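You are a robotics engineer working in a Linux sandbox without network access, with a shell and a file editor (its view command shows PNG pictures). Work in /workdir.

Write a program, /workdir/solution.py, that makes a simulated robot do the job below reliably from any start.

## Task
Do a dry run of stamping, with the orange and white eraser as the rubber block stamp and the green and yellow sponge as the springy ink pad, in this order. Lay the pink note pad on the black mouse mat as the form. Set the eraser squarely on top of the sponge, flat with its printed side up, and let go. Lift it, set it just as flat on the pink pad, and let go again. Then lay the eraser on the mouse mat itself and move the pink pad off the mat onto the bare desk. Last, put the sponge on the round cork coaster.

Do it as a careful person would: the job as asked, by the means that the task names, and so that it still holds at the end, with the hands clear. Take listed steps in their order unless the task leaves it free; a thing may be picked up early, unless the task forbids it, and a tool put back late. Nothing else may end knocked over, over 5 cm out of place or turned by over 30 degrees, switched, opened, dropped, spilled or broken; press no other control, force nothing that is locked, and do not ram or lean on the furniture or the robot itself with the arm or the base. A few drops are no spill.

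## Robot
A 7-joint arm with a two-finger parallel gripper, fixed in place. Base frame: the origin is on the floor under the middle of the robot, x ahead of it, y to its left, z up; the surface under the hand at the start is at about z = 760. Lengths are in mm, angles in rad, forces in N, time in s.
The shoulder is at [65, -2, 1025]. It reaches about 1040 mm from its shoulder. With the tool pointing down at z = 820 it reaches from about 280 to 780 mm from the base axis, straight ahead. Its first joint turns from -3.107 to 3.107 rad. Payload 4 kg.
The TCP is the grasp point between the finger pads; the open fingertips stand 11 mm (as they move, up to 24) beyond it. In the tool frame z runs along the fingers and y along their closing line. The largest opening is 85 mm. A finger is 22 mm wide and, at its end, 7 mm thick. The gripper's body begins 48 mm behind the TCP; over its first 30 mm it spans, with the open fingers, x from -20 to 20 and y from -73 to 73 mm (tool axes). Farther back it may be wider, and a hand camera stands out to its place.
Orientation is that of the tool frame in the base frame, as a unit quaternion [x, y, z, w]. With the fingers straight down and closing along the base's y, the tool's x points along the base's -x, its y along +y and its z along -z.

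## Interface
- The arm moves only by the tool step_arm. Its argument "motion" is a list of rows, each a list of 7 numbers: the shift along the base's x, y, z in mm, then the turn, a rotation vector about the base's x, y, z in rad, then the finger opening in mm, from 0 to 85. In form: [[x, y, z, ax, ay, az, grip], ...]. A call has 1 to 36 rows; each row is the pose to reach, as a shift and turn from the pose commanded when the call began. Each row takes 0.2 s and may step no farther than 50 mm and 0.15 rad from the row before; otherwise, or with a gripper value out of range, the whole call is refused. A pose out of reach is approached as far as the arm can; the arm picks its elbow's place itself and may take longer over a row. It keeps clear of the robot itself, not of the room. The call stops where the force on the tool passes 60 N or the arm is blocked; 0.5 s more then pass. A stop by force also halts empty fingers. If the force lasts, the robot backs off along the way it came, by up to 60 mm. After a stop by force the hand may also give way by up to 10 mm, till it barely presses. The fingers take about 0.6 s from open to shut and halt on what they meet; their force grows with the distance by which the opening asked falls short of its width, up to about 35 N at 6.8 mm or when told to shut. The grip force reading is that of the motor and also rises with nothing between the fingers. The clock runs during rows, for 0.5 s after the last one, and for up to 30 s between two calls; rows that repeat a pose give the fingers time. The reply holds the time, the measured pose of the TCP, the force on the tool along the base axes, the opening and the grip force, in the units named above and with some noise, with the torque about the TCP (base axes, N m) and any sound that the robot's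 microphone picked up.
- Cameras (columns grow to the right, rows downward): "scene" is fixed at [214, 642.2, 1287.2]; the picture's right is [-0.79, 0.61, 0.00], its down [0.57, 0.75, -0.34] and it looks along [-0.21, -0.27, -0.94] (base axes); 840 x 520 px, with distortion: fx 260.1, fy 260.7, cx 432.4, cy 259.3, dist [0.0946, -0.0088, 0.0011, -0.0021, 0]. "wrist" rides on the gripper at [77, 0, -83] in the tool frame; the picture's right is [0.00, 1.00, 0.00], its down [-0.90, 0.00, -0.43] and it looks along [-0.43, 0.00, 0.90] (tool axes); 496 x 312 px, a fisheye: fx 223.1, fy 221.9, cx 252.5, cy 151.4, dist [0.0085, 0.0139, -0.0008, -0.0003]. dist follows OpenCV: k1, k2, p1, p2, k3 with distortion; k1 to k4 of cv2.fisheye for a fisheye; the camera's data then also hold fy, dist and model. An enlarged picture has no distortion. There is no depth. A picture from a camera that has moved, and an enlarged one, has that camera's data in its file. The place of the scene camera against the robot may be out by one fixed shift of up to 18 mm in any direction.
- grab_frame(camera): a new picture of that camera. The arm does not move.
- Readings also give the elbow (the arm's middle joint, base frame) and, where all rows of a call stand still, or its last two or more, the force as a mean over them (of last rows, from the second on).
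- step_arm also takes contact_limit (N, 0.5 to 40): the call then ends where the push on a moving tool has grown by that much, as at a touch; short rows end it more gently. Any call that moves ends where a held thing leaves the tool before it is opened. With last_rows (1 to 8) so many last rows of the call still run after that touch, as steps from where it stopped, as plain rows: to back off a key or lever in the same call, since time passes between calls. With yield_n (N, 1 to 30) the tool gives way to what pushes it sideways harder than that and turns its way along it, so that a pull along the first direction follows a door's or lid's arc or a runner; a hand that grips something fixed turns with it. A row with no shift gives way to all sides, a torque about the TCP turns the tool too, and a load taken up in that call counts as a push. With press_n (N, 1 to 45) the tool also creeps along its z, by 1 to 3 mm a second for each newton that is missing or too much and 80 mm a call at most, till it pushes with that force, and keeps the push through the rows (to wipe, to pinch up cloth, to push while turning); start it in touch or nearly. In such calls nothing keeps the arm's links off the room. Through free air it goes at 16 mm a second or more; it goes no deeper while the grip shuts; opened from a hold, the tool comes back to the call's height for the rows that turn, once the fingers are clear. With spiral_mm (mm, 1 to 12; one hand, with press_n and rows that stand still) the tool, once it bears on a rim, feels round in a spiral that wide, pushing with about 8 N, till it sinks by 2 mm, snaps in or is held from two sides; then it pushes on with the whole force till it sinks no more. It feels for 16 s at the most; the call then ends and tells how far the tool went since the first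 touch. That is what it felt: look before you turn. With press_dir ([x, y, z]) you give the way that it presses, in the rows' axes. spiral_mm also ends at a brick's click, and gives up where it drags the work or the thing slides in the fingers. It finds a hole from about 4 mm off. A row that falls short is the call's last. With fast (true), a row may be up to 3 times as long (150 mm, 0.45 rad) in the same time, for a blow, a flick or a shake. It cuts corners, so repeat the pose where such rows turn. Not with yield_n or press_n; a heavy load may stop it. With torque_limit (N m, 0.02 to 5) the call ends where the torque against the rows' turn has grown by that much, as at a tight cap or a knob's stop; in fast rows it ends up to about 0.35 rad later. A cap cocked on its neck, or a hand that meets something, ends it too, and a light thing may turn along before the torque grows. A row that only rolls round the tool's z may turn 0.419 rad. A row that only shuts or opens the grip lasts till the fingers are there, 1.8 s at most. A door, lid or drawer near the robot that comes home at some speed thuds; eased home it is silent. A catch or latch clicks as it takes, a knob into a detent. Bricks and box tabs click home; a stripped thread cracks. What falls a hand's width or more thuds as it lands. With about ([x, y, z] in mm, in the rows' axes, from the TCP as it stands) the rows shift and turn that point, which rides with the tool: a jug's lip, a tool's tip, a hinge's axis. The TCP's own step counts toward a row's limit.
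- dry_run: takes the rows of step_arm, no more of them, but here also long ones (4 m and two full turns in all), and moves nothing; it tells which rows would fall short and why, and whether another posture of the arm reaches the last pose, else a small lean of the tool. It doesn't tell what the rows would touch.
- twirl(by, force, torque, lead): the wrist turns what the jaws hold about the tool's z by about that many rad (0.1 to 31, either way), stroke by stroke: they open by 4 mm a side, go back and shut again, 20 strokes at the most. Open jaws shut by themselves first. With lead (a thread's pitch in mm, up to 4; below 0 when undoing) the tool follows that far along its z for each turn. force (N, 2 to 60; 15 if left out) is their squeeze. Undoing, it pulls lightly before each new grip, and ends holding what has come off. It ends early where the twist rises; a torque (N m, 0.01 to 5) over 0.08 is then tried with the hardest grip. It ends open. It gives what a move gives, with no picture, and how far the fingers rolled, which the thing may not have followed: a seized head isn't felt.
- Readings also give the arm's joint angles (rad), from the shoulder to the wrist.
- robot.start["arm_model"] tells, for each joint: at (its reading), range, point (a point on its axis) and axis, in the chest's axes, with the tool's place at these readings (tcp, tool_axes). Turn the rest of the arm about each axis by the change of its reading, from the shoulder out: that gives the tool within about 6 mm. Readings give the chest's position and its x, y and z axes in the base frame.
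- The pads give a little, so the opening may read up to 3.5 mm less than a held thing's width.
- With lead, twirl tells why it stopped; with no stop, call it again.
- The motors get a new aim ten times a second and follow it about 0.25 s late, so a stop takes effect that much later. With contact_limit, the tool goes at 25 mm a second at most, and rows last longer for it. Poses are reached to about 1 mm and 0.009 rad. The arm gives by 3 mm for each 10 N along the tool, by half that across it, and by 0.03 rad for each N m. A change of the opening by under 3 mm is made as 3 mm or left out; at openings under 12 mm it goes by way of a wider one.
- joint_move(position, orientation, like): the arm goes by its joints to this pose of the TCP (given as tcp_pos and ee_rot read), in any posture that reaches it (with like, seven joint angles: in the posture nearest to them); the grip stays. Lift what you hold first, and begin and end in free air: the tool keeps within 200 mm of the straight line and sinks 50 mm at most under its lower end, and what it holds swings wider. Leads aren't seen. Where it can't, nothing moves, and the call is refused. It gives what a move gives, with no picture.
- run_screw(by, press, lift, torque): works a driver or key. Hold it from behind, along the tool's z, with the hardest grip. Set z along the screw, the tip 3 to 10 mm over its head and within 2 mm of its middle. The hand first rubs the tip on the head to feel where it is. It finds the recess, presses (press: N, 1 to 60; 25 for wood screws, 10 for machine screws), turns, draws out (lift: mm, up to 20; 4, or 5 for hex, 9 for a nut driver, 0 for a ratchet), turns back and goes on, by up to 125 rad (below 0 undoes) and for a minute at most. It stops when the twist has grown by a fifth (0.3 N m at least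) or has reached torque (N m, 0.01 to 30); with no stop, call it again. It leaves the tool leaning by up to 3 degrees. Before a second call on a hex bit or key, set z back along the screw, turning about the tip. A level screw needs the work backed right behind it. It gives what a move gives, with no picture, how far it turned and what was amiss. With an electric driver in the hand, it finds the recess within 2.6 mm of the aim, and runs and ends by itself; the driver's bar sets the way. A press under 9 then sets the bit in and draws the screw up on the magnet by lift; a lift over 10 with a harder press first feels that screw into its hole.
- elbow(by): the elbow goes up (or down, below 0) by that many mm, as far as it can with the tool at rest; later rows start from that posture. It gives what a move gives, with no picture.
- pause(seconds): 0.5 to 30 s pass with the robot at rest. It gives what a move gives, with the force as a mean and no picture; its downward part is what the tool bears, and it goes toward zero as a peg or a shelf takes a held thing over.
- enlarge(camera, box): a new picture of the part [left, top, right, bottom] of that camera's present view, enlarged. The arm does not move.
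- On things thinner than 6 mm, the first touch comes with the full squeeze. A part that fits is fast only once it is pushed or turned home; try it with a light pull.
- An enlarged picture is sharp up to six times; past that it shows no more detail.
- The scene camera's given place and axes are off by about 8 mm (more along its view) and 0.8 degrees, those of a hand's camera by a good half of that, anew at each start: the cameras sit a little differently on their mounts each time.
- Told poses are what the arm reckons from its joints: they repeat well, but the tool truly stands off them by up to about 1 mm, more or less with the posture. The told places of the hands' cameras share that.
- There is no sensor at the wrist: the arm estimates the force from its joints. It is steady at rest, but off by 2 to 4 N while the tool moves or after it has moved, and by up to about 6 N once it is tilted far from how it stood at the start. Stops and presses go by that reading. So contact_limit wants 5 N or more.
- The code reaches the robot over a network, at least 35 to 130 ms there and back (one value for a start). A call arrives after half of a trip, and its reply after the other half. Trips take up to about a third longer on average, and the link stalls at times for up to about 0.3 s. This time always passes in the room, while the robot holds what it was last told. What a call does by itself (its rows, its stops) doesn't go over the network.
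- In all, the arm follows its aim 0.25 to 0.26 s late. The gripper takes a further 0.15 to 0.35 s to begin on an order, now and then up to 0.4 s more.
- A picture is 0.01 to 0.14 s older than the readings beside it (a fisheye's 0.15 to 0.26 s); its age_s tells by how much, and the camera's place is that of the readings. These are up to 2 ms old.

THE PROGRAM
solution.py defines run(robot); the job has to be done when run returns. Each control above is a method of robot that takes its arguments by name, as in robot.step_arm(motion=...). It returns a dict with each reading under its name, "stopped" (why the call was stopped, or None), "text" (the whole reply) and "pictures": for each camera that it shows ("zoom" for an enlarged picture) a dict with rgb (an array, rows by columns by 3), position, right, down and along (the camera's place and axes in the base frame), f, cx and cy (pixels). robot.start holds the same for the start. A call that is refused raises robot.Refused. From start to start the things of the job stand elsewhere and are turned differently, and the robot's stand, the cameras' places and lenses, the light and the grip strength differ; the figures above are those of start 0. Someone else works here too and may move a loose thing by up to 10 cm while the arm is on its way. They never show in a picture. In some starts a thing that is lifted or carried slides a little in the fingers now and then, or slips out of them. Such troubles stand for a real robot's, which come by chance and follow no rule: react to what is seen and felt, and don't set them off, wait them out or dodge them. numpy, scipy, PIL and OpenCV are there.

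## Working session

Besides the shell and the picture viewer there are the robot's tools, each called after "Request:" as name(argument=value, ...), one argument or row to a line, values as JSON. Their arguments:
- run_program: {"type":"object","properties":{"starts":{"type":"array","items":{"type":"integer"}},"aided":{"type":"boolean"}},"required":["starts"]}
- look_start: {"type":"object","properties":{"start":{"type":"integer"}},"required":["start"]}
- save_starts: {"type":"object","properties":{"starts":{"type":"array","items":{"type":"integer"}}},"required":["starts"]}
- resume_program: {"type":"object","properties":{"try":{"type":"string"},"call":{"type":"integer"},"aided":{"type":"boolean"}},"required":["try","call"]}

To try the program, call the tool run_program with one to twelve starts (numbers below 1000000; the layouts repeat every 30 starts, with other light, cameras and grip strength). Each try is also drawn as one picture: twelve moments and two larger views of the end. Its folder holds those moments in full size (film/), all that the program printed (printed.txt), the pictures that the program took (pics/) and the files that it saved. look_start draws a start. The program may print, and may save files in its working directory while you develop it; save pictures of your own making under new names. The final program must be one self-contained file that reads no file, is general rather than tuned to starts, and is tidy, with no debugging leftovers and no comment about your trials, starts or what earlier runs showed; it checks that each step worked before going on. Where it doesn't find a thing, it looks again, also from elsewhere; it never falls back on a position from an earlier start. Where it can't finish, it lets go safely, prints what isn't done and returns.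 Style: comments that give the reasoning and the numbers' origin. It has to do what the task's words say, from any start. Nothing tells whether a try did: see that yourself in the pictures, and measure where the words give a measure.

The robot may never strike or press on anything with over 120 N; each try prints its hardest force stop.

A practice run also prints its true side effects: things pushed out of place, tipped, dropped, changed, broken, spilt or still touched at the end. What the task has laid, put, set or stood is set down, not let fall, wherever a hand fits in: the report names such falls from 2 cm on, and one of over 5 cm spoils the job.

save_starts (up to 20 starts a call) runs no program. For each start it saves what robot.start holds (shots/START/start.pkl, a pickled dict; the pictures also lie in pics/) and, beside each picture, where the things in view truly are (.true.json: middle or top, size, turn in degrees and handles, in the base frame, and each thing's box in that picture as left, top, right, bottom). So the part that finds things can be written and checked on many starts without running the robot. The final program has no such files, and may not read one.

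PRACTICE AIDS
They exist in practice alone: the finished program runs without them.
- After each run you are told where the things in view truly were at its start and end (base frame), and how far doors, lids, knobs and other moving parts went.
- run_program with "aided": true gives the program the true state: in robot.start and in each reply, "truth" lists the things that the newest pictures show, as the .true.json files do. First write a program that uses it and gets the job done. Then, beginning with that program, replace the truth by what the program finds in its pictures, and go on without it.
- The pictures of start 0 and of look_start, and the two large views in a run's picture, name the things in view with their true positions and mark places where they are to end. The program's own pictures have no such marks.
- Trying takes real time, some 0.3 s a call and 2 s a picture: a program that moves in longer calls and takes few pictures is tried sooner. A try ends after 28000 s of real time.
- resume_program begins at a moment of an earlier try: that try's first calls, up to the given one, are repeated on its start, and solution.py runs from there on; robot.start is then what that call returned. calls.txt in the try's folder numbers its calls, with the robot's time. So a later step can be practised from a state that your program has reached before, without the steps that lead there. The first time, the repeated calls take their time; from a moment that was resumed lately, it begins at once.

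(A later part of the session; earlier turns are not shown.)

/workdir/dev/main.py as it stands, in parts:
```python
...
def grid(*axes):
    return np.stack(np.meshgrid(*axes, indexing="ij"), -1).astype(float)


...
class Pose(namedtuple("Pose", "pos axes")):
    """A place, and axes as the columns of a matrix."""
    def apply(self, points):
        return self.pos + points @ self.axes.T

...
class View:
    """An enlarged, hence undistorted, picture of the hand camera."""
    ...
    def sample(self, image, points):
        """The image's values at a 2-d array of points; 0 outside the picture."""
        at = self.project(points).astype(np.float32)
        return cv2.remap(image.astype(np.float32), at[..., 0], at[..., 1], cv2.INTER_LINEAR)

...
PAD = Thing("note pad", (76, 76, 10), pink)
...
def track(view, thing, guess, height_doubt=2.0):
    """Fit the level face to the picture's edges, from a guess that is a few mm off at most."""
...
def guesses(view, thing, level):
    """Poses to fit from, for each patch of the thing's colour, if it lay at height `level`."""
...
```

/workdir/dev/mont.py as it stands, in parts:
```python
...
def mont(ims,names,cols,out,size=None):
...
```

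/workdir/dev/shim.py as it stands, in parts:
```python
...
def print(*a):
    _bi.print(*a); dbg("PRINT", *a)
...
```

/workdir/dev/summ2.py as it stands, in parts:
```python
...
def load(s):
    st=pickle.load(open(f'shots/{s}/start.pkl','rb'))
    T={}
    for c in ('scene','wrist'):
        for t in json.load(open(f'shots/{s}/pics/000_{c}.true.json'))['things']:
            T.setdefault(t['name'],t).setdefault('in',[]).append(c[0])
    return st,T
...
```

Request:
run_program(
  starts=[1,4,6,11,13,16,17,19,22,25],
  aided=true,
)

```text
start 1: the program ran to its end; ended at 44 s after 27 calls; force stops 0; side effects: none; picture: runs/008_start1/film.png
truly, at the start (base frame, mm): sticky notes middle [211.0, 400.0, 765.0], turned 38.0 degrees; mouse mat middle [540.0, 268.0, 761.0], turned -46.0 degrees; eraser middle [133.0, 472.0, 766.0], turned 163.0 degrees; sponge middle [629.0, 276.0, 779.0]; plywood desk top [530.0, 460.0, 760.0], turned -45.0 degrees; coaster middle [194.0, 852.0, 763.0], turned 82.0 degrees; space key middle [157.0, 561.0, 785.0], slid to -0.0 (shut 0.0, open 4.0); second alt key middle [208.0, 511.0, 785.0], slid to -0.0 (shut 0.0, open 4.0); alt key middle [106.0, 611.0, 785.0], slid to -0.0 (shut 0.0, open 4.0); b key middle [169.0, 576.0, 786.0], slid to -0.0 (shut 0.0, open 4.0); n key middle [182.0, 562.0, 786.0], slid to -0.0 (shut 0.0, open 4.0); v key middle [155.0, 589.0, 786.0], slid to -0.0 (shut 0.0, open 4.0); m key middle [196.0, 549.0, 786.0], slid to -0.0 (shut 0.0, open 4.0); c key middle [141.0, 602.0, 786.0], slid to -0.0 (shut 0.0, open 4.0); comma key middle [209.0, 536.0, 786.0], slid to -0.0 (shut 0.0, open 4.0); fn key middle [225.0, 494.0, 785.0], slid to -0.0 (shut 0.0, open 4.0)
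truly, at the end (base frame, mm): sticky notes middle [211.0, 400.0, 765.0], turned 38.0 degrees; mouse mat middle [540.0, 268.0, 761.0], turned -46.0 degrees; eraser middle [133.0, 472.0, 766.0], turned 163.0 degrees; sponge middle [629.0, 276.0, 779.0]; plywood desk top [530.0, 460.0, 760.0], turned -45.0 degrees; coaster middle [194.0, 852.0, 763.0], turned 82.0 degrees; escape key middle [140.0, 717.0, 791.0], slid to -0.0 (shut 0.0, open 4.0); function one key middle [168.0, 690.0, 791.0], slid to -0.0 (shut 0.0, open 4.0); function two key middle [181.0, 677.0, 791.0], slid to -0.0 (shut 0.0, open 4.0); one key middle [137.0, 687.0, 790.0], slid to -0.0 (shut 0.0, open 4.0); tick key middle [124.0, 700.0, 790.0], slid to -0.0 (shut 0.0, open 4.0); two key middle [151.0, 673.0, 790.0], slid to -0.0 (shut 0.0, open 4.0); tab key middle [114.0, 683.0, 788.0], slid to -0.0 (shut 0.0, open 4.0); w key middle [144.0, 653.0, 788.0], slid to -0.0 (shut 0.0, open 4.0); caps key middle [102.0, 668.0, 787.0], slid to -0.0 (shut 0.0, open 4.0); a key middle [121.0, 649.0, 787.0], slid to -0.0 (shut 0.0, open 4.0)
truly, parts that move: space key slides from 0 (shut) to 4 (open) mm: -0 at the start, -0 to -0 on the way, -0 at the end; second alt key slides from 0 (shut) to 4 (open) mm: -0 at the start, -0 to -0 on the way, -0 at the end; alt key slides from 0 (shut) to 4 (open) mm: -0 at the start, -0 to -0 on the way, -0 at the end; b key slides from 0 (shut) to 4 (open) mm: -0 at the start, -0 to -0 on the way, -0 at the end; n key slides from 0 (shut) to 4 (open) mm: -0 at the start, -0 to -0 on the way, -0 at the end; v key slides from 0 (shut) to 4 (open) mm: -0 at the start, -0 to -0 on the way, -0 at the end; m key slides from 0 (shut) to 4 (open) mm: -0 at the start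, -0 to -0 on the way, -0 at the end; c key slides from 0 (shut) to 4 (open) mm: -0 at the start, -0 to -0 on the way, -0 at the end
Done.

start 4: the program ran to its end; ended at 46 s after 27 calls; force stops 0; side effects: none; picture: runs/008_start4/film.png
truly, at the start (base frame, mm): sticky notes middle [279.0, 421.0, 765.0], turned -45.0 degrees; mouse mat middle [540.0, 339.0, 761.0], turned -46.0 degrees; eraser middle [191.0, 502.0, 766.0], turned -45.0 degrees; sponge middle [629.0, 347.0, 779.0]; plywood desk top [530.0, 531.0, 760.0], turned -45.0 degrees; coaster middle [95.0, 872.0, 763.0], turned 148.0 degrees; computer mouse middle [462.0, 365.0, 783.0], turned -45.0 degrees; right mouse button middle [494.0, 380.0, 789.0], slid to -0.0 (shut 0.0, open 1.0); scroll wheel middle [483.0, 390.0, 786.0], turned to -0.0 degrees (shut 0.0, open 360.0); left mouse button middle [471.0, 400.0, 789.0], slid to -0.0 (shut 0.0, open 1.0); number pad enter key middle [369.0, 436.0, 786.0], slid to -0.0 (shut 0.0, open 4.0); number pad dot key middle [349.0, 443.0, 785.0], slid to -0.0 (shut 0.0, open 4.0); number pad three key middle [362.0, 456.0, 786.0], slid to -0.0 (shut 0.0, open 4.0); number pad plus key middle [396.0, 464.0, 788.0], slid to -0.0 (shut 0.0, open 4.0); number pad zero key middle [329.0, 463.0, 785.0], slid to -0.0 (shut 0.0, open 4.0); number pad six key middle [376.0, 470.0, 787.0], slid to -0.0 (shut 0.0, open 4.0)
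truly, at the end (base frame, mm): sticky notes middle [279.0, 421.0, 765.0], turned -45.0 degrees; mouse mat middle [540.0, 339.0, 761.0], turned -46.0 degrees; eraser middle [191.0, 502.0, 766.0], turned -45.0 degrees; sponge middle [629.0, 347.0, 779.0]; plywood desk top [530.0, 531.0, 760.0], turned -45.0 degrees; coaster middle [95.0, 872.0, 763.0], turned 148.0 degrees; escape key middle [140.0, 788.0, 791.0], slid to -0.0 (shut 0.0, open 4.0); tick key middle [123.0, 771.0, 790.0], slid to -0.0 (shut 0.0, open 4.0); tab key middle [114.0, 754.0, 788.0], slid to -0.0 (shut 0.0, open 4.0); one key middle [137.0, 757.0, 790.0], slid to -0.0 (shut 0.0, open 4.0); caps key middle [102.0, 738.0, 787.0], slid to -0.0 (shut 0.0, open 4.0); q key middle [131.0, 737.0, 788.0], slid to -0.0 (shut 0.0, open 4.0); function one key middle [168.0, 761.0, 791.0], slid to -0.0 (shut 0.0, open 4.0); two key middle [151.0, 744.0, 790.0], slid to -0.0 (shut 0.0, open 4.0); shift key middle [92.0, 722.0, 786.0], slid to -0.0 (shut 0.0, open 4.0); a key middle [121.0, 720.0, 787.0], slid to -0.0 (shut 0.0, open 4.0)
truly, parts that move: right mouse button slides from 0 (shut) to 1 (open) mm: -0 at the start, -0 to -0 on the way, -0 at the end; scroll wheel turns from 0 (shut) to 360 (open) degrees: -0 at the start, -0 to -0 on the way, -0 at the end; left mouse button slides from 0 (shut) to 1 (open) mm: -0 at the start, -0 to -0 on the way, -0 at the end; number pad enter key slides from 0 (shut) to 4 (open) mm: -0 at the start, -0 to -0 on the way, -0 at the end; number pad dot key slides from 0 (shut) to 4 (open) mm: -0 at the start, -0 to -0 on the way, -0 at the end; number pad three key slides from 0 (shut) to 4 (open) mm: -0 at the start, -0 to -0 on the way, -0 at the end;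 number pad plus key slides from 0 (shut) to 4 (open) mm: -0 at the start, -0 to -0 on the way, -0 at the end; number pad zero key slides from 0 (shut) to 4 (open) mm: -0 at the start, -0 to -0 on the way, -0 at the end
Done.

start 6: the program ran to its end; ended at 43 s after 27 calls; force stops 0; side effects: none; picture: runs/008_start6/film.png
truly, at the start (base frame, mm): sticky notes middle [350.0, 421.0, 765.0], turned -45.0 degrees; mouse mat middle [611.0, 339.0, 761.0], turned -46.0 degrees; eraser middle [81.0, 656.0, 766.0], turned -53.0 degrees; sponge middle [700.0, 346.0, 779.0]; plywood desk top [601.0, 530.0, 760.0], turned -45.0 degrees; coaster middle [95.0, 781.0, 763.0], turned -45.0 degrees; second ctrl key middle [330.0, 531.0, 785.0], slid to -0.0 (shut 0.0, open 4.0); menu key middle [313.0, 548.0, 785.0], slid to -0.0 (shut 0.0, open 4.0); left key middle [349.0, 513.0, 785.0], slid to -0.0 (shut 0.0, open 4.0); fn key middle [296.0, 564.0, 785.0], slid to -0.0 (shut 0.0, open 4.0); down key middle [362.0, 499.0, 785.0], slid to -0.0 (shut 0.0, open 4.0); second alt key middle [279.0, 581.0, 785.0], slid to -0.0 (shut 0.0, open 4.0); right key middle [376.0, 486.0, 785.0], slid to -0.0 (shut 0.0, open 4.0); second shift key middle [333.0, 555.0, 786.0], slid to -0.0 (shut 0.0, open 4.0); slash key middle [307.0, 580.0, 786.0], slid to -0.0 (shut 0.0, open 4.0); up key middle [375.0, 513.0, 786.0], slid to -0.0 (shut 0.0, open 4.0)
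truly, at the end (base frame, mm): sticky notes middle [350.0, 421.0, 765.0], turned -45.0 degrees; mouse mat middle [611.0, 339.0, 761.0], turned -46.0 degrees; eraser middle [81.0, 656.0, 766.0], turned -53.0 degrees; sponge middle [700.0, 346.0, 779.0]; plywood desk top [601.0, 530.0, 760.0], turned -45.0 degrees; coaster middle [95.0, 781.0, 763.0], turned -45.0 degrees; ctrl key middle [143.0, 715.0, 785.0], slid to -0.0 (shut 0.0, open 4.0); shift key middle [163.0, 722.0, 786.0], slid to -0.0 (shut 0.0, open 4.0); caps key middle [173.0, 738.0, 787.0], slid to -0.0 (shut 0.0, open 4.0); sys key middle [160.0, 698.0, 785.0], slid to -0.0 (shut 0.0, open 4.0); tab key middle [185.0, 754.0, 788.0], slid to -0.0 (shut 0.0, open 4.0); a key middle [192.0, 720.0, 787.0], slid to -0.0 (shut 0.0, open 4.0); z key middle [185.0, 700.0, 786.0], slid to -0.0 (shut 0.0, open 4.0); tick key middle [195.0, 771.0, 790.0], slid to -0.0 (shut 0.0, open 4.0); alt key middle [177.0, 681.0, 785.0], slid to -0.0 (shut 0.0, open 4.0); q key middle [202.0, 737.0, 788.0], slid to -0.0 (shut 0.0, open 4.0)
truly, parts that move: second ctrl key slides from 0 (shut) to 4 (open) mm: -0 at the start, -0 to -0 on the way, -0 at the end; menu key slides from 0 (shut) to 4 (open) mm: -0 at the start, -0 to -0 on the way, -0 at the end; left key slides from 0 (shut) to 4 (open) mm: -0 at the start, -0 to -0 on the way, -0 at the end; fn key slides from 0 (shut) to 4 (open) mm: -0 at the start, -0 to -0 on the way, -0 at the end; down key slides from 0 (shut) to 4 (open) mm: -0 at the start, -0 to -0 on the way, -0 at the end; second alt key slides from 0 (shut) to 4 (open) mm: -0 at the start, -0 to -0 on the way, -0 at the end; right key slides from 0 (shut) to 4 (open) mm: -0 at the start, -0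 to -0 on the way, -0 at the end; second shift key slides from 0 (shut) to 4 (open) mm: -0 at the start, -0 to -0 on the way, -0 at the end
Done.

start 11: the program ran to its end; ended at 48 s after 27 calls; force stops 0; side effects: none; picture: runs/008_start11/film.png
truly, at the start (base frame, mm): sticky notes middle [287.0, 393.0, 765.0], turned -42.0 degrees; mouse mat middle [575.0, 304.0, 761.0], turned -46.0 degrees; eraser middle [184.0, 511.0, 766.0], turned -54.0 degrees; sponge middle [665.0, 311.0, 779.0]; plywood desk top [565.0, 495.0, 760.0], turned -45.0 degrees; coaster middle [97.0, 808.0, 763.0], turned 158.0 degrees; intake fan middle [831.0, 39.0, 865.0], turned to -0.0 degrees (shut 0.0, open 360.0); computer glass door middle [799.0, 260.0, 996.0], turned to 0.0 degrees (shut 0.0, open 48.0); computer mouse middle [497.0, 329.0, 783.0], turned -45.0 degrees; right mouse button middle [529.0, 345.0, 789.0], slid to -0.0 (shut 0.0, open 1.0); scroll wheel middle [518.0, 355.0, 786.0], turned to -0.0 degrees (shut 0.0, open 360.0); headset middle [819.0, 84.0, 1258.0], turned -45.0 degrees; left mouse button middle [507.0, 364.0, 789.0], slid to -0.0 (shut 0.0, open 1.0); dust filter tray middle [858.0, 195.0, 775.0], slid to 0.0 (shut 0.0, open 190.0); processor fan middle [921.0, 221.0, 1070.0], turned to 0.0 degrees (shut 0.0, open 360.0); number pad enter key middle [405.0, 401.0, 786.0], slid to -0.0 (shut 0.0, open 4.0)
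truly, at the end (base frame, mm): sticky notes middle [287.0, 393.0, 765.0], turned -42.0 degrees; mouse mat middle [575.0, 304.0, 761.0], turned -46.0 degrees; eraser middle [184.0, 511.0, 766.0], turned -54.0 degrees; sponge middle [665.0, 311.0, 779.0]; plywood desk top [565.0, 495.0, 760.0], turned -45.0 degrees; coaster middle [97.0, 808.0, 763.0], turned 158.0 degrees; tick key middle [159.0, 735.0, 790.0], slid to -0.0 (shut 0.0, open 4.0); tab key middle [149.0, 718.0, 788.0], slid to -0.0 (shut 0.0, open 4.0); escape key middle [176.0, 753.0, 791.0], slid to -0.0 (shut 0.0, open 4.0); caps key middle [137.0, 703.0, 787.0], slid to -0.0 (shut 0.0, open 4.0); one key middle [172.0, 722.0, 790.0], slid to -0.0 (shut 0.0, open 4.0); shift key middle [127.0, 686.0, 786.0], slid to -0.0 (shut 0.0, open 4.0); q key middle [166.0, 702.0, 788.0], slid to -0.0 (shut 0.0, open 4.0); ctrl key middle [107.0, 679.0, 785.0], slid to -0.0 (shut 0.0, open 4.0); a key middle [156.0, 685.0, 787.0], slid to -0.0 (shut 0.0, open 4.0); two key middle [186.0, 709.0, 790.0], slid to -0.0 (shut 0.0, open 4.0)
truly, parts that move: intake fan turns from 0 (shut) to 360 (open) degrees: -0 at the start, -0 to -0 on the way, -0 at the end; computer glass door turns from 0 (shut) to 48 (open) degrees: 0 at the start, 0 to 0 on the way, 0 at the end; right mouse button slides from 0 (shut) to 1 (open) mm: -0 at the start, -0 to -0 on the way, -0 at the end; scroll wheel turns from 0 (shut) to 360 (open) degrees: -0 at the start, -0 to -0 on the way, -0 at the end; left mouse button slides from 0 (shut) to 1 (open) mm: -0 at the start, -0 to -0 on the way, -0 at the end; dust filter tray slides from 0 (shut) to 190 (open) mm: 0 at the start, 0 to 0 on the way, 0 at the end; processor fan turns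 from 0 (shut) to 360 (open) degrees: 0 at the start, 0 to 0 on the way, 0 at the end; number pad enter key slides from 0 (shut) to 4 (open) mm: -0 at the start, -0 to -0 on the way, -0 at the end
Done.

start 13: the program ran to its end; ended at 33 s after 14 calls; force stops 0; side effects: none; picture: runs/008_start13/film.png
truly, at the start (base frame, mm): sticky notes middle [350.0, 350.0, 765.0], turned -45.0 degrees; mouse mat middle [611.0, 268.0, 761.0], turned -46.0 degrees; eraser middle [189.0, 487.0, 766.0], turned 158.0 degrees; sponge middle [700.0, 276.0, 779.0]; plywood desk top [601.0, 460.0, 760.0], turned -45.0 degrees; coaster middle [242.0, 856.0, 763.0], turned -35.0 degrees; computer mouse middle [533.0, 294.0, 783.0], turned -45.0 degrees; computer glass door middle [834.0, 225.0, 996.0], turned to 0.0 degrees (shut 0.0, open 48.0); right mouse button middle [565.0, 309.0, 789.0], slid to -0.0 (shut 0.0, open 1.0); scroll wheel middle [553.0, 319.0, 786.0], turned to -0.0 degrees (shut 0.0, open 360.0); left mouse button middle [542.0, 329.0, 789.0], slid to -0.0 (shut 0.0, open 1.0); intake fan middle [866.0, 4.0, 865.0], turned to -0.0 degrees (shut 0.0, open 360.0); number pad enter key middle [440.0, 366.0, 786.0], slid to -0.0 (shut 0.0, open 4.0); number pad dot key middle [420.0, 372.0, 785.0], slid to -0.0 (shut 0.0, open 4.0); number pad plus key middle [467.0, 393.0, 788.0], slid to -0.0 (shut 0.0, open 4.0); number pad three key middle [433.0, 386.0, 786.0], slid to -0.0 (shut 0.0, open 4.0)
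truly, at the end (base frame, mm): sticky notes middle [350.0, 350.0, 765.0], turned -45.0 degrees; mouse mat middle [611.0, 268.0, 761.0], turned -46.0 degrees; eraser middle [189.0, 487.0, 766.0], turned 158.0 degrees; sponge middle [700.0, 276.0, 779.0]; plywood desk top [601.0, 460.0, 760.0], turned -45.0 degrees; coaster middle [242.0, 856.0, 763.0], turned -35.0 degrees; number pad zero key middle [399.0, 392.0, 785.0], slid to -0.0 (shut 0.0, open 4.0); right key middle [376.0, 416.0, 785.0], slid to -0.0 (shut 0.0, open 4.0); number pad dot key middle [420.0, 372.0, 785.0], slid to -0.0 (shut 0.0, open 4.0); number pad one key middle [406.0, 412.0, 786.0], slid to -0.0 (shut 0.0, open 4.0); down key middle [362.0, 429.0, 785.0], slid to -0.0 (shut 0.0, open 4.0); number pad two key middle [420.0, 399.0, 786.0], slid to -0.0 (shut 0.0, open 4.0); number pad three key middle [433.0, 386.0, 786.0], slid to -0.0 (shut 0.0, open 4.0); number pad enter key middle [440.0, 366.0, 786.0], slid to -0.0 (shut 0.0, open 4.0); up key middle [375.0, 442.0, 786.0], slid to -0.0 (shut 0.0, open 4.0); left key middle [348.0, 442.0, 785.0], slid to -0.0 (shut 0.0, open 4.0)
truly, parts that move: computer glass door turns from 0 (shut) to 48 (open) degrees: 0 at the start, 0 to 0 on the way, 0 at the end; right mouse button slides from 0 (shut) to 1 (open) mm: -0 at the start, -0 to -0 on the way, -0 at the end; scroll wheel turns from 0 (shut) to 360 (open) degrees: -0 at the start, -0 to -0 on the way, -0 at the end; left mouse button slides from 0 (shut) to 1 (open) mm: -0 at the start, -0 to -0 on the way, -0 at the end; intake fan turns from 0 (shut) to 360 (open) degrees: -0 at the start, -0 to -0 on the way, -0 at the end; number pad enter key slides from 0 (shut) to 4 (open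) mm: -0 at the start, -0 to -0 on the way, -0 at the end; number pad dot key slides from 0 (shut) to 4 (open) mm: -0 at the start, -0 to -0 on the way, -0 at the end; number pad plus key slides from 0 (shut) to 4 (open) mm: -0 at the start, -0 to -0 on the way, -0 at the end
Mishap: the note pad did not lie still while the camera was calibrated
Stopped: gave up after 1 attempts. Not done: note pad onto mouse mat

start 16: the program ran to its end; ended at 1 s after 1 calls; force stops 0; side effects: none; picture: runs/008_start16/film.png
truly, at the start (base frame, mm): sticky notes middle [315.0, 385.0, 765.0], turned -45.0 degrees; mouse mat middle [575.0, 304.0, 761.0], turned -46.0 degrees; eraser middle [201.0, 474.0, 766.0], turned -21.0 degrees; sponge middle [665.0, 311.0, 779.0]; plywood desk top [565.0, 495.0, 760.0], turned -45.0 degrees; coaster middle [60.0, 746.0, 763.0], turned -45.0 degrees; alt key middle [141.0, 646.0, 785.0], slid to -0.0 (shut 0.0, open 4.0); sys key middle [124.0, 663.0, 785.0], slid to -0.0 (shut 0.0, open 4.0); space key middle [192.0, 596.0, 785.0], slid to -0.0 (shut 0.0, open 4.0); ctrl key middle [107.0, 679.0, 785.0], slid to -0.0 (shut 0.0, open 4.0); x key middle [163.0, 651.0, 786.0], slid to -0.0 (shut 0.0, open 4.0); c key middle [177.0, 638.0, 786.0], slid to -0.0 (shut 0.0, open 4.0); z key middle [149.0, 665.0, 786.0], slid to -0.0 (shut 0.0, open 4.0); v key middle [190.0, 625.0, 786.0], slid to -0.0 (shut 0.0, open 4.0); b key middle [204.0, 611.0, 786.0], slid to -0.0 (shut 0.0, open 4.0); shift key middle [127.0, 686.0, 786.0], slid to -0.0 (shut 0.0, open 4.0)
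truly, at the end (base frame, mm): sticky notes middle [315.0, 385.0, 765.0], turned -45.0 degrees; mouse mat middle [575.0, 304.0, 761.0], turned -46.0 degrees; eraser middle [201.0, 474.0, 766.0], turned -21.0 degrees; sponge middle [665.0, 311.0, 779.0]; plywood desk top [565.0, 495.0, 760.0], turned -45.0 degrees; coaster middle [60.0, 746.0, 763.0], turned -45.0 degrees; alt key middle [141.0, 646.0, 785.0], slid to -0.0 (shut 0.0, open 4.0); sys key middle [124.0, 663.0, 785.0], slid to -0.0 (shut 0.0, open 4.0); space key middle [192.0, 596.0, 785.0], slid to -0.0 (shut 0.0, open 4.0); ctrl key middle [107.0, 679.0, 785.0], slid to -0.0 (shut 0.0, open 4.0); x key middle [163.0, 651.0, 786.0], slid to -0.0 (shut 0.0, open 4.0); c key middle [177.0, 638.0, 786.0], slid to -0.0 (shut 0.0, open 4.0); z key middle [149.0, 665.0, 786.0], slid to -0.0 (shut 0.0, open 4.0); v key middle [190.0, 625.0, 786.0], slid to -0.0 (shut 0.0, open 4.0); b key middle [204.0, 611.0, 786.0], slid to -0.0 (shut 0.0, open 4.0); shift key middle [127.0, 686.0, 786.0], slid to -0.0 (shut 0.0, open 4.0)
truly, parts that move: alt key slides from 0 (shut) to 4 (open) mm: -0 at the start, -0 to -0 on the way, -0 at the end; sys key slides from 0 (shut) to 4 (open) mm: -0 at the start, -0 to -0 on the way, -0 at the end; space key slides from 0 (shut) to 4 (open) mm: -0 at the start, -0 to -0 on the way, -0 at the end; ctrl key slides from 0 (shut) to 4 (open) mm: -0 at the start, -0 to -0 on the way, -0 at the end; x key slides from 0 (shut) to 4 (open) mm: -0 at the start, -0 to -0 on the way, -0 at the end; c key slides from 0 (shut) to 4 (open) mm: -0 at the start, -0 to -0 on the way, -0 at the end; z key slides from 0 (shut) to 4 (open) mm: -0 at the start, -0 to -0 on the way, -0 at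 the end; v key slides from 0 (shut) to 4 (open) mm: -0 at the start, -0 to -0 on the way, -0 at the end
Mishap: stopped in row 2: the arm was blocked (arm near the robot's body); the commanded pose is now the measured one
Stopped: gave up after 1 attempts. Not done: note pad onto mouse mat

start 17: the program ran to its end; ended at 13 s after 4 calls; force stops 0; side effects: pc door is still touched; picture: runs/008_start17/film.png
truly, at the start (base frame, mm): sticky notes middle [350.0, 350.0, 765.0], turned -45.0 degrees; mouse mat middle [611.0, 268.0, 761.0], turned -46.0 degrees; eraser middle [182.0, 502.0, 766.0], turned 79.0 degrees; sponge middle [700.0, 276.0, 779.0]; plywood desk top [601.0, 460.0, 760.0], turned -45.0 degrees; coaster middle [163.0, 784.0, 763.0], turned -45.0 degrees; computer mouse middle [533.0, 294.0, 783.0], turned -45.0 degrees; right mouse button middle [565.0, 309.0, 789.0], slid to -0.0 (shut 0.0, open 1.0); left mouse button middle [542.0, 329.0, 789.0], slid to -0.0 (shut 0.0, open 1.0); number pad enter key middle [440.0, 366.0, 786.0], slid to -0.0 (shut 0.0, open 4.0); number pad dot key middle [420.0, 372.0, 785.0], slid to -0.0 (shut 0.0, open 4.0); number pad three key middle [433.0, 386.0, 786.0], slid to -0.0 (shut 0.0, open 4.0); number pad zero key middle [399.0, 392.0, 785.0], slid to -0.0 (shut 0.0, open 4.0); number pad plus key middle [467.0, 393.0, 788.0], slid to -0.0 (shut 0.0, open 4.0); number pad two key middle [420.0, 399.0, 786.0], slid to -0.0 (shut 0.0, open 4.0); number pad six key middle [446.0, 399.0, 787.0], slid to -0.0 (shut 0.0, open 4.0)
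truly, at the end (base frame, mm): sticky notes middle [350.0, 350.0, 765.0], turned -45.0 degrees; mouse mat middle [611.0, 268.0, 761.0], turned -46.0 degrees; eraser middle [182.0, 502.0, 766.0], turned 79.0 degrees; sponge middle [700.0, 276.0, 779.0]; plywood desk top [601.0, 460.0, 760.0], turned -45.0 degrees; coaster middle [163.0, 784.0, 763.0], turned -45.0 degrees; computer glass door middle [834.0, 225.0, 996.0], turned to -0.0 degrees (shut 0.0, open 48.0); processor fan middle [956.0, 186.0, 1070.0], turned to 0.2 degrees (shut 0.0, open 360.0); desktop computer middle [932.0, 135.0, 982.0], turned -45.0 degrees; dust filter tray middle [894.0, 160.0, 775.0], slid to 0.0 (shut 0.0, open 190.0); monitor power button middle [706.0, 447.0, 945.0], slid to -0.0 (shut 0.0, open 2.0); intake fan middle [866.0, 4.0, 865.0], turned to -0.0 degrees (shut 0.0, open 360.0); mouse cord middle [894.0, 416.0, 791.0]; right mouse button middle [565.0, 309.0, 789.0], slid to -0.0 (shut 0.0, open 1.0); monitor hub cable middle [826.0, 502.0, 850.0]; left mouse button middle [542.0, 329.0, 789.0], slid to -0.0 (shut 0.0, open 1.0)
truly, parts that move: right mouse button slides from 0 (shut) to 1 (open) mm: -0 at the start, -0 to -0 on the way, -0 at the end; left mouse button slides from 0 (shut) to 1 (open) mm: -0 at the start, -0 to -0 on the way, -0 at the end; number pad enter key slides from 0 (shut) to 4 (open) mm: -0 at the start, -0 to -0 on the way, -0 at the end; number pad dot key slides from 0 (shut) to 4 (open) mm: -0 at the start, -0 to -0 on the way, -0 at the end; number pad three key slides from 0 (shut) to 4 (open) mm: -0 at the start, -0 to -0 on the way, -0 at the end; number pad zero key slides from 0 (shut) to 4 (open) mm: -0 at the start, -0 to -0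 on the way, -0 at the end; number pad plus key slides from 0 (shut) to 4 (open) mm: -0 at the start, -0 to -0 on the way, -0 at the end; number pad two key slides from 0 (shut) to 4 (open) mm: -0 at the start, -0 to -0 on the way, -0 at the end
Mishap: the arm fell short of its aim
Stopped: gave up after 1 attempts. Not done: note pad onto mouse mat

start 19: the program ran to its end; ended at 45 s after 27 calls; force stops 0; side effects: none; picture: runs/008_start19/film.png
truly, at the start (base frame, mm): sticky notes middle [350.0, 350.0, 765.0], turned -45.0 degrees; mouse mat middle [611.0, 268.0, 761.0], turned -46.0 degrees; eraser middle [256.0, 460.0, 766.0], turned -58.0 degrees; sponge middle [700.0, 276.0, 779.0]; plywood desk top [601.0, 460.0, 760.0], turned -45.0 degrees; coaster middle [34.0, 691.0, 763.0], turned -134.0 degrees; right key middle [376.0, 416.0, 785.0], slid to -0.0 (shut 0.0, open 4.0); down key middle [362.0, 429.0, 785.0], slid to -0.0 (shut 0.0, open 4.0); number pad zero key middle [399.0, 392.0, 785.0], slid to -0.0 (shut 0.0, open 4.0); left key middle [348.0, 442.0, 785.0], slid to -0.0 (shut 0.0, open 4.0); number pad dot key middle [420.0, 372.0, 785.0], slid to -0.0 (shut 0.0, open 4.0); second ctrl key middle [330.0, 461.0, 785.0], slid to -0.0 (shut 0.0, open 4.0); up key middle [375.0, 442.0, 786.0], slid to -0.0 (shut 0.0, open 4.0); number pad one key middle [406.0, 412.0, 786.0], slid to -0.0 (shut 0.0, open 4.0); number pad two key middle [420.0, 399.0, 786.0], slid to -0.0 (shut 0.0, open 4.0); menu key middle [313.0, 477.0, 785.0], slid to -0.0 (shut 0.0, open 4.0)
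truly, at the end (base frame, mm): sticky notes middle [350.0, 350.0, 765.0], turned -45.0 degrees; mouse mat middle [611.0, 268.0, 761.0], turned -46.0 degrees; eraser middle [256.0, 460.0, 766.0], turned -58.0 degrees; sponge middle [700.0, 276.0, 779.0]; plywood desk top [601.0, 460.0, 760.0], turned -45.0 degrees; coaster middle [34.0, 691.0, 763.0], turned -134.0 degrees; ctrl key middle [143.0, 644.0, 785.0], slid to -0.0 (shut 0.0, open 4.0); sys key middle [160.0, 627.0, 785.0], slid to -0.0 (shut 0.0, open 4.0); shift key middle [163.0, 651.0, 786.0], slid to -0.0 (shut 0.0, open 4.0); caps key middle [173.0, 668.0, 787.0], slid to -0.0 (shut 0.0, open 4.0); alt key middle [177.0, 611.0, 785.0], slid to -0.0 (shut 0.0, open 4.0); z key middle [185.0, 629.0, 786.0], slid to -0.0 (shut 0.0, open 4.0); tab key middle [184.0, 683.0, 788.0], slid to -0.0 (shut 0.0, open 4.0); a key middle [191.0, 649.0, 787.0], slid to -0.0 (shut 0.0, open 4.0); tick key middle [194.0, 700.0, 790.0], slid to -0.0 (shut 0.0, open 4.0); q key middle [201.0, 666.0, 788.0], slid to -0.0 (shut 0.0, open 4.0)
truly, parts that move: right key slides from 0 (shut) to 4 (open) mm: -0 at the start, -0 to -0 on the way, -0 at the end; down key slides from 0 (shut) to 4 (open) mm: -0 at the start, -0 to -0 on the way, -0 at the end; number pad zero key slides from 0 (shut) to 4 (open) mm: -0 at the start, -0 to -0 on the way, -0 at the end; left key slides from 0 (shut) to 4 (open) mm: -0 at the start, -0 to -0 on the way, -0 at the end; number pad dot key slides from 0 (shut) to 4 (open) mm: -0 at the start, -0 to -0 on the way, -0 at the end; second ctrl key slides from 0 (shut) to 4 (open) mm: -0 at the start, -0 to -0 on the way, -0 at the end; up key slides from 0 (shut) to 4 (open) mm: -0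 at the start, -0 to -0 on the way, -0 at the end; number pad one key slides from 0 (shut) to 4 (open) mm: -0 at the start, -0 to -0 on the way, -0 at the end
Done.

start 22: the program ran to its end; ended at 44 s after 27 calls; force stops 0; side effects: none; picture: runs/008_start22/film.png
truly, at the start (base frame, mm): sticky notes middle [445.0, 50.0, 765.0], turned -90.0 degrees; mouse mat middle [571.0, -193.0, 761.0], turned -91.0 degrees; eraser middle [428.0, 311.0, 766.0], turned 34.0 degrees; sponge middle [640.0, -250.0, 779.0]; plywood desk top [700.0, -50.0, 760.0], turned -90.0 degrees; coaster middle [478.0, 510.0, 763.0], turned -96.0 degrees; fn key middle [508.0, 190.0, 785.0], slid to -0.0 (shut 0.0, open 4.0); second alt key middle [508.0, 214.0, 785.0], slid to -0.0 (shut 0.0, open 4.0); menu key middle [509.0, 166.0, 785.0], slid to -0.0 (shut 0.0, open 4.0); second ctrl key middle [509.0, 142.0, 785.0], slid to -0.0 (shut 0.0, open 4.0); slash key middle [527.0, 192.0, 786.0], slid to -0.0 (shut 0.0, open 4.0); dot key middle [527.0, 211.0, 786.0], slid to -0.0 (shut 0.0, open 4.0); comma key middle [527.0, 231.0, 786.0], slid to -0.0 (shut 0.0, open 4.0); second shift key middle [528.0, 157.0, 786.0], slid to -0.0 (shut 0.0, open 4.0); left key middle [509.0, 116.0, 785.0], slid to -0.0 (shut 0.0, open 4.0); m key middle [527.0, 250.0, 786.0], slid to -0.0 (shut 0.0, open 4.0)
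truly, at the end (base frame, mm): sticky notes middle [445.0, 50.0, 765.0], turned -90.0 degrees; mouse mat middle [571.0, -193.0, 761.0], turned -91.0 degrees; eraser middle [428.0, 311.0, 766.0], turned 34.0 degrees; sponge middle [640.0, -250.0, 779.0]; plywood desk top [700.0, -50.0, 760.0], turned -90.0 degrees; coaster middle [478.0, 510.0, 763.0], turned -96.0 degrees; ctrl key middle [506.0, 404.0, 785.0], slid to -0.0 (shut 0.0, open 4.0); shift key middle [526.0, 395.0, 786.0], slid to -0.0 (shut 0.0, open 4.0); sys key middle [507.0, 380.0, 785.0], slid to -0.0 (shut 0.0, open 4.0); caps key middle [545.0, 400.0, 787.0], slid to -0.0 (shut 0.0, open 4.0); tab key middle [564.0, 402.0, 788.0], slid to -0.0 (shut 0.0, open 4.0); alt key middle [507.0, 357.0, 785.0], slid to -0.0 (shut 0.0, open 4.0); z key middle [526.0, 364.0, 786.0], slid to -0.0 (shut 0.0, open 4.0); a key middle [545.0, 374.0, 787.0], slid to -0.0 (shut 0.0, open 4.0); tick key middle [583.0, 407.0, 790.0], slid to -0.0 (shut 0.0, open 4.0); q key middle [564.0, 379.0, 788.0], slid to -0.0 (shut 0.0, open 4.0)
truly, parts that move: fn key slides from 0 (shut) to 4 (open) mm: -0 at the start, -0 to -0 on the way, -0 at the end; second alt key slides from 0 (shut) to 4 (open) mm: -0 at the start, -0 to -0 on the way, -0 at the end; menu key slides from 0 (shut) to 4 (open) mm: -0 at the start, -0 to -0 on the way, -0 at the end; second ctrl key slides from 0 (shut) to 4 (open) mm: -0 at the start, -0 to -0 on the way, -0 at the end; slash key slides from 0 (shut) to 4 (open) mm: -0 at the start, -0 to -0 on the way, -0 at the end; dot key slides from 0 (shut) to 4 (open) mm: -0 at the start, -0 to -0 on the way, -0 at the end; comma key slides from 0 (shut) to 4 (open) mm: -0 at the start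, -0 to -0 on the way, -0 at the end; second shift key slides from 0 (shut) to 4 (open) mm: -0 at the start, -0 to -0 on the way, -0 at the end
Done.

start 25: the program ran to its end; ended at 41 s after 27 calls; force stops 0; side effects: none; picture: runs/008_start25/film.png
truly, at the start (base frame, mm): sticky notes middle [350.0, 421.0, 765.0], turned -45.0 degrees; mouse mat middle [611.0, 339.0, 761.0], turned -46.0 degrees; eraser middle [262.0, 484.0, 766.0], turned 10.0 degrees; sponge middle [700.0, 346.0, 779.0]; plywood desk top [601.0, 530.0, 760.0], turned -45.0 degrees; coaster middle [56.0, 769.0, 763.0], turned -48.0 degrees; alt key middle [177.0, 681.0, 785.0], slid to -0.0 (shut 0.0, open 4.0); sys key middle [160.0, 698.0, 785.0], slid to -0.0 (shut 0.0, open 4.0); space key middle [228.0, 631.0, 785.0], slid to -0.0 (shut 0.0, open 4.0); ctrl key middle [143.0, 715.0, 785.0], slid to -0.0 (shut 0.0, open 4.0); x key middle [199.0, 686.0, 786.0], slid to -0.0 (shut 0.0, open 4.0); c key middle [212.0, 673.0, 786.0], slid to -0.0 (shut 0.0, open 4.0); z key middle [185.0, 700.0, 786.0], slid to -0.0 (shut 0.0, open 4.0); v key middle [226.0, 660.0, 786.0], slid to -0.0 (shut 0.0, open 4.0); b key middle [239.0, 646.0, 786.0], slid to -0.0 (shut 0.0, open 4.0); shift key middle [163.0, 722.0, 786.0], slid to -0.0 (shut 0.0, open 4.0)
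truly, at the end (base frame, mm): sticky notes middle [350.0, 421.0, 765.0], turned -45.0 degrees; mouse mat middle [611.0, 339.0, 761.0], turned -46.0 degrees; eraser middle [262.0, 484.0, 766.0], turned 10.0 degrees; sponge middle [700.0, 346.0, 779.0]; plywood desk top [601.0, 530.0, 760.0], turned -45.0 degrees; coaster middle [56.0, 769.0, 763.0], turned -48.0 degrees; ctrl key middle [143.0, 715.0, 785.0], slid to -0.0 (shut 0.0, open 4.0); shift key middle [163.0, 722.0, 786.0], slid to -0.0 (shut 0.0, open 4.0); sys key middle [160.0, 698.0, 785.0], slid to -0.0 (shut 0.0, open 4.0); caps key middle [173.0, 738.0, 787.0], slid to -0.0 (shut 0.0, open 4.0); tab key middle [185.0, 754.0, 788.0], slid to -0.0 (shut 0.0, open 4.0); alt key middle [177.0, 681.0, 785.0], slid to -0.0 (shut 0.0, open 4.0); z key middle [185.0, 700.0, 786.0], slid to -0.0 (shut 0.0, open 4.0); a key middle [192.0, 720.0, 787.0], slid to -0.0 (shut 0.0, open 4.0); tick key middle [195.0, 771.0, 790.0], slid to -0.0 (shut 0.0, open 4.0); q key middle [202.0, 737.0, 788.0], slid to -0.0 (shut 0.0, open 4.0)
truly, parts that move: alt key slides from 0 (shut) to 4 (open) mm: -0 at the start, -0 to -0 on the way, -0 at the end; sys key slides from 0 (shut) to 4 (open) mm: -0 at the start, -0 to -0 on the way, -0 at the end; space key slides from 0 (shut) to 4 (open) mm: -0 at the start, -0 to -0 on the way, -0 at the end; ctrl key slides from 0 (shut) to 4 (open) mm: -0 at the start, -0 to -0 on the way, -0 at the end; x key slides from 0 (shut) to 4 (open) mm: -0 at the start, -0 to -0 on the way, -0 at the end; c key slides from 0 (shut) to 4 (open) mm: -0 at the start, -0 to -0 on the way, -0 at the end; z key slides from 0 (shut) to 4 (open) mm: -0 at the start, -0 to -0 on the way, -0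 at the end; v key slides from 0 (shut) to 4 (open) mm: -0 at the start, -0 to -0 on the way, -0 at the end
Done.
```

```bash
cd /workdir
for s in 13 16 17; do cut -c1-200 runs/008_start$s/out.txt; done; grep -h "mount\|coaster" runs/008*/out.txt; python3 - <<'E'
import sys,pickle; sys.path.insert(0,'dev')
from main import *; from mont import mont
ims=[];n=[]
for s,idx in((17,[0]),(13,[0,1,2,3,4])):
    L=pickle.load(open(f'runs/008_start{s}/log.pkl','rb'))
    for i in idx:
        v=View(L[i]['pic'],np.zeros(6)); im=L[i]['pic']['rgb'].copy()
        for g in guesses(v,PAD,760):
            t=track(v,PAD,g,8); print(s,i,t.pose.pos.round(1),round(t.fit,2))
            if t.fit>0.3:
                for p in t.edges[t.seen]: cv2.circle(im,tuple(p.round().astype(int)),1,(0,255,0),-1)
        ims.append(im); n.append(f'{s} {i}')
mont(ims,n,3,'dev/v.png')
E
```

```text
  [1] t=2 calibrate/sight_pad rows=5 z=1019.8 w=85.2 f=0.1 F=[1.4, 0.5, -0.4] q6,7=[1.23, 2.759] 
  [2] t=8 calibrate/sight_pad rows=25 z=1019.9 w=85.2 f=0.0 F=[1.6, 0.9, -0.5] q6,7=[0.712, 0.421] 
  [3] PIC 0 calibrate/sight_pad
  [4] t=15 survey/calibrate rows=10 z=948.9 w=85.2 f=0.1 F=[1.3, 1.1, 0.4] q6,7=[1.208, -2.037] 
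  [5] PIC 1 survey/calibrate
  [6] t=20 survey/calibrate rows=26 z=863.4 w=85.2 f=0.1 F=[1.2, 0.6, -2.4] q6,7=[1.119, 1.222] 
  [7] PIC 2 survey/calibrate
  [8] t=24 survey/calibrate rows=14 z=863.5 w=85.2 f=0.0 F=[1.3, 1.3, -2.5] q6,7=[0.056, -0.442] 
  [9] PIC 3 survey/calibrate
  [10] t=26 survey/calibrate rows=5 z=824.1 w=20.0 f=0.1 F=[1.1, -0.9, 0.9] q6,7=[0.763, -0.272] 
  [11] t=30 survey/calibrate rows=18 z=793.9 w=19.6 f=0.1 F=[1.0, 1.1, 3.7] q6,7=[0.684, -0.295] 
  [12] t=31 survey/calibrate rows=4 z=852.9 w=20.0 f=0.0 F=[1.1, 2.7, -1.4] q6,7=[0.833, -0.25] 
  [13] t=33 survey/calibrate rows=3 z=888.0 w=85.2 f=0.0 F=[1.6, 0.6, -0.4] q6,7=[0.963, -0.227] 
  [14] PIC 4 survey/calibrate
PRINT Mishap: the note pad did not lie still while the camera was calibrated
PRINT Stopped: gave up after 1 attempts. Not done: note pad onto mouse mat
  [1] t=1 calibrate/sight_pad rows=5 z=1051.1 w=85.1 f=0.2 F=[0.0, -0.5, 0.8] q6,7=[1.395, 1.379] stopped in row 2: the arm was blocked (arm near the robot's body); the commanded pose is now the measu
PRINT Mishap: stopped in row 2: the arm was blocked (arm near the robot's body); the commanded pose is now the measured one
PRINT Stopped: gave up after 1 attempts. Not done: note pad onto mouse mat
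  [1] t=1 calibrate/sight_pad rows=3 z=1019.9 w=85.1 f=0.0 F=[-0.5, 0.4, -0.5] q6,7=[1.286, 2.443] 
  [2] t=7 calibrate/sight_pad rows=24 z=1019.8 w=85.1 f=0.0 F=[-0.5, 1.2, 0.0] q6,7=[0.731, 0.482] 
  [3] PIC 0 calibrate/sight_pad
  [4] t=13 survey/calibrate rows=15 z=955.8 w=85.1 f=0.1 F=[-34.9, 8.9, 4.3] q6,7=[1.621, -1.424] 
PRINT Mishap: the arm fell short of its aim
PRINT Stopped: gave up after 1 attempts. Not done: note pad onto mouse mat
    mount [ 0.8 -4.7 -7.1] [ 0.11 -0.34  0.03] level 760.3  err=[-0.2  1.8  0.3] tilt=0
      coaster True [-330.  328.    0.] yaw=0 err=[-6.1 -7.1  0.3] tilt=0
      coaster True [-330.  334.    0.] yaw=0 err=[-1.8 -2.9  0.3] tilt=0
    mount [-2.8 -3.2 -1.1] [-0.05 -0.05 -0.01] level 760.3  err=[-0.2  0.   0.3] tilt=0
      coaster True [-416.  188.    0.] yaw=0 err=[ 8.2 -9.1  0.3] tilt=0
      coaster True [-424.  190.    0.] yaw=0 err=[ 4.  -2.   0.3] tilt=0
    mount [-1.  -2.2  7. ] [ 0.43  0.5  -0.  ] level 760.2  err=[-0.7 -0.1  0.2] tilt=0
      coaster True [-454.   64.    0.] yaw=0 err=[ 6.  -8.1  0.2] tilt=0
      coaster True [-460.   68.    0.] yaw=0 err=[ 4.5 -1.1  0.2] tilt=0
    mount [  2.6   0.6 -10.6] [-0.55  0.04 -0.01] level 760.0  err=[ 0.  -0.6 -0. ] tilt=0
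      coaster True [-448.   78.    0.] yaw=0 err=[  1.5 -12.5  -0. ] tilt=0
      coaster True [-458.   78.    0.] yaw=0 err=[ 1.5 -2.5 -0. ] tilt=0
    mount [ 3.1 -4.7 -1.8] [0.35 0.27 0.01] level 760.3  err=[ 1.  -0.2  0.3] tilt=0
      coaster True [-444.   86.    0.] yaw=0 err=[ 9.1 -5.8  0.3] tilt=0
      coaster True [-452.   84.    0.] yaw=0 err=[ 2.  -1.6  0.3] tilt=0
    mount [-0.3 -3.8  2.1] [ 0.19 -0.01 -0.  ] level 760.2  err=[ 0.7 -0.3  0.2] tilt=0
      coaster True [-438.  230.    0.] yaw=0 err=[  2.7 -11.7   0.2] tilt=0
      coaster True [-446.  240.    0.] yaw=0 err=[4.  1.1 0.2] tilt=0
    mount [-1.8  1.6 -3.6] [-0.14 -0.02 -0.04] level 760.1  err=[ 0.2 -0.5  0.1] tilt=0
      coaster True [-432.  116.    0.] yaw=0 err=[ 0.1 -3.9  0.1] tilt=0
      coaster True [-436.  120.    0.] yaw=0 err=[0.1 1.8 0.1] tilt=0
17 0 [ 710.3 -150.3  753.5] 0.0
17 0 [ 672.8 -113.9  760.9] 0.0
17 0 [ 717.3 -137.7  755.7] 0.0
17 0 [677.9 -98.4 768.9] 0.0
17 0 [925.8 215.5 745.7] 0.44
17 0 [919.1 235.1 743.2] 0.33
17 0 [918.  208.  745.2] 0.59
17 0 [891.4 224.2 753.1] 0.33
17 0 [1084.3  169.   790.1] 0.0
17 0 [1115.  150.  773.] 0.0
17 0 [1173.1  178.4  757.6] 0.0
17 0 [1094.9  128.9  787.1] 0.0
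13 0 [351.9 354.2 776.9] 0.97
13 0 [352.  353.6 777.4] 0.97
13 0 [ 725.9 -176.1  752.1] 0.0
13 0 [ 682.8 -120.4  777.2] 0.0
13 0 [ 724.2 -141.9  763.7] 0.0
13 0 [ 695.9 -121.6  770.8] 0.0
13 1 [354.4 350.  771. ] 1.0
13 2 [344.3 351.  772. ] 1.0
13 2 [344.3 351.1 772. ] 1.0
13 3 [349.4 355.3 771.1] 1.0
13 4 [352.5 358.9 768.2] 0.83
```

View /workdir/dev/v.png

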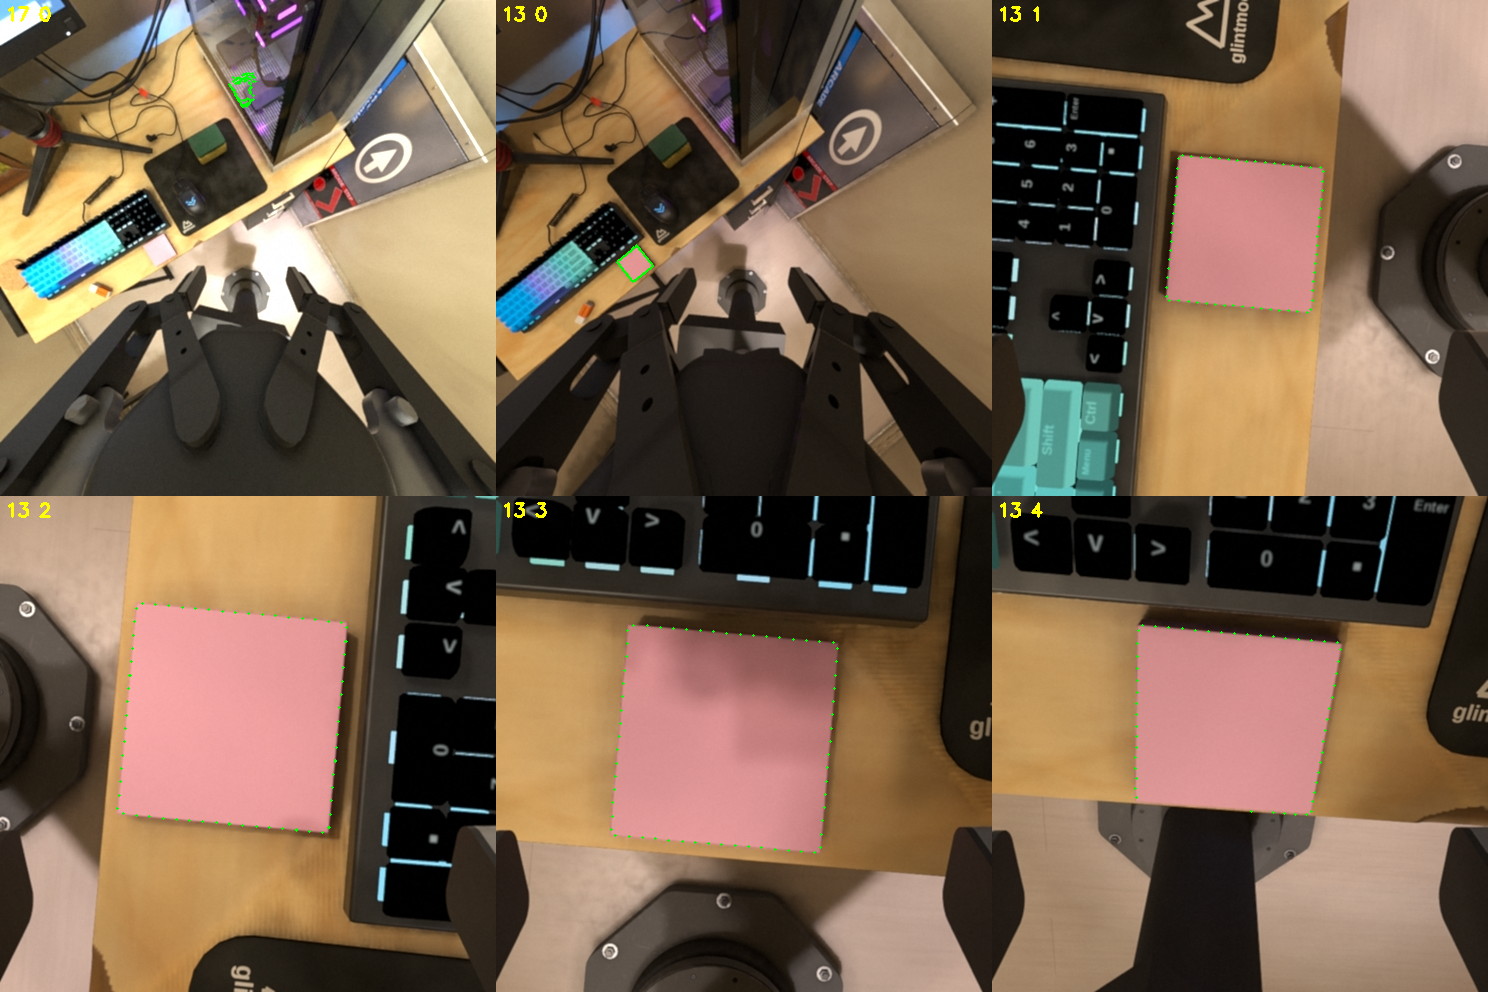

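```bash
cd /workdir; cat runs/008_start16/calls.txt | cut -c1-900; python3 - <<'E'
import sys,pickle; sys.path.insert(0,'dev')
from main import *; from summ2 import load
for s in (16,25,29,23,1,24):
    st,T=load(s); print(s,st['tcp_pos'],st['joint angles'],st['elbow'])
for s in (1,4,6,11,19):
    L=pickle.load(open(f'runs/008_start{s}/log.pkl','rb'))
    out=[]
    for i in (6,7):
        v=View(L[i]['pic'],L[i]['mount']); fr=Pose(*L[i]['frame'])
        out.append(v.sample(v.rgb,fr.apply(grid(np.arange(-80,-50,3),np.arange(50,80,3),[0])[:,:,0])).mean((0,1)).round())
    print(s,out)
E
python3 -c "
import cv2;i=cv2.imread('/workdir/runs/008_start16/film.png');print(i.shape);cv2.imwrite('/workdir/dev/v.png',cv2.resize(i[-i.shape[0]*2//5:],None,fx=.7,fy=.7,interpolation=cv2.INTER_AREA))"
```

```text
1 0.8 s step_arm
16 [-13.7, 459.8, 1050.9] [1.655, 0.384, -0.11, 1.365, 0.042, 1.395, 1.379] [51.9, 156.7, 1414.9]
25 [4.3, 481.5, 987.2] [1.672, 0.464, -0.017, 1.445, 0.009, 1.232, 1.45] [46.1, 188.2, 1401.0]
29 [-12.2, 459.9, 1025.5] [1.663, 0.394, -0.089, 1.431, 0.033, 1.316, 1.389] [50.1, 161.0, 1413.1]
23 [60.4, 455.9, 1060.6] [1.578, 0.351, 0.014, 1.379, -0.003, 1.41, 1.578] [63.9, 145.0, 1419.8]
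1 [55.5, 456.9, 1016.6] [1.55, 0.379, -0.042, 1.482, 0.017, 1.279, 1.553] [69.2, 156.0, 1415.9]
24 [87.3, 470.0, 999.3] [1.499, 0.422, -0.016, 1.471, 0.007, 1.246, 1.627] [77.9, 172.1, 1409.0]
1 [array([217., 181., 118.], dtype=float32), array([217., 181., 117.], dtype=float32)]
4 [array([175., 143.,  92.], dtype=float32), array([204., 166., 107.], dtype=float32)]
6 [array([171., 152., 109.], dtype=float32), array([169., 149., 106.], dtype=float32)]
11 [array([201., 165., 107.], dtype=float32), array([199., 163., 106.], dtype=float32)]
19 [array([209., 173., 118.], dtype=float32), array([230., 191., 131.], dtype=float32)]
(1000, 1280, 3)
```

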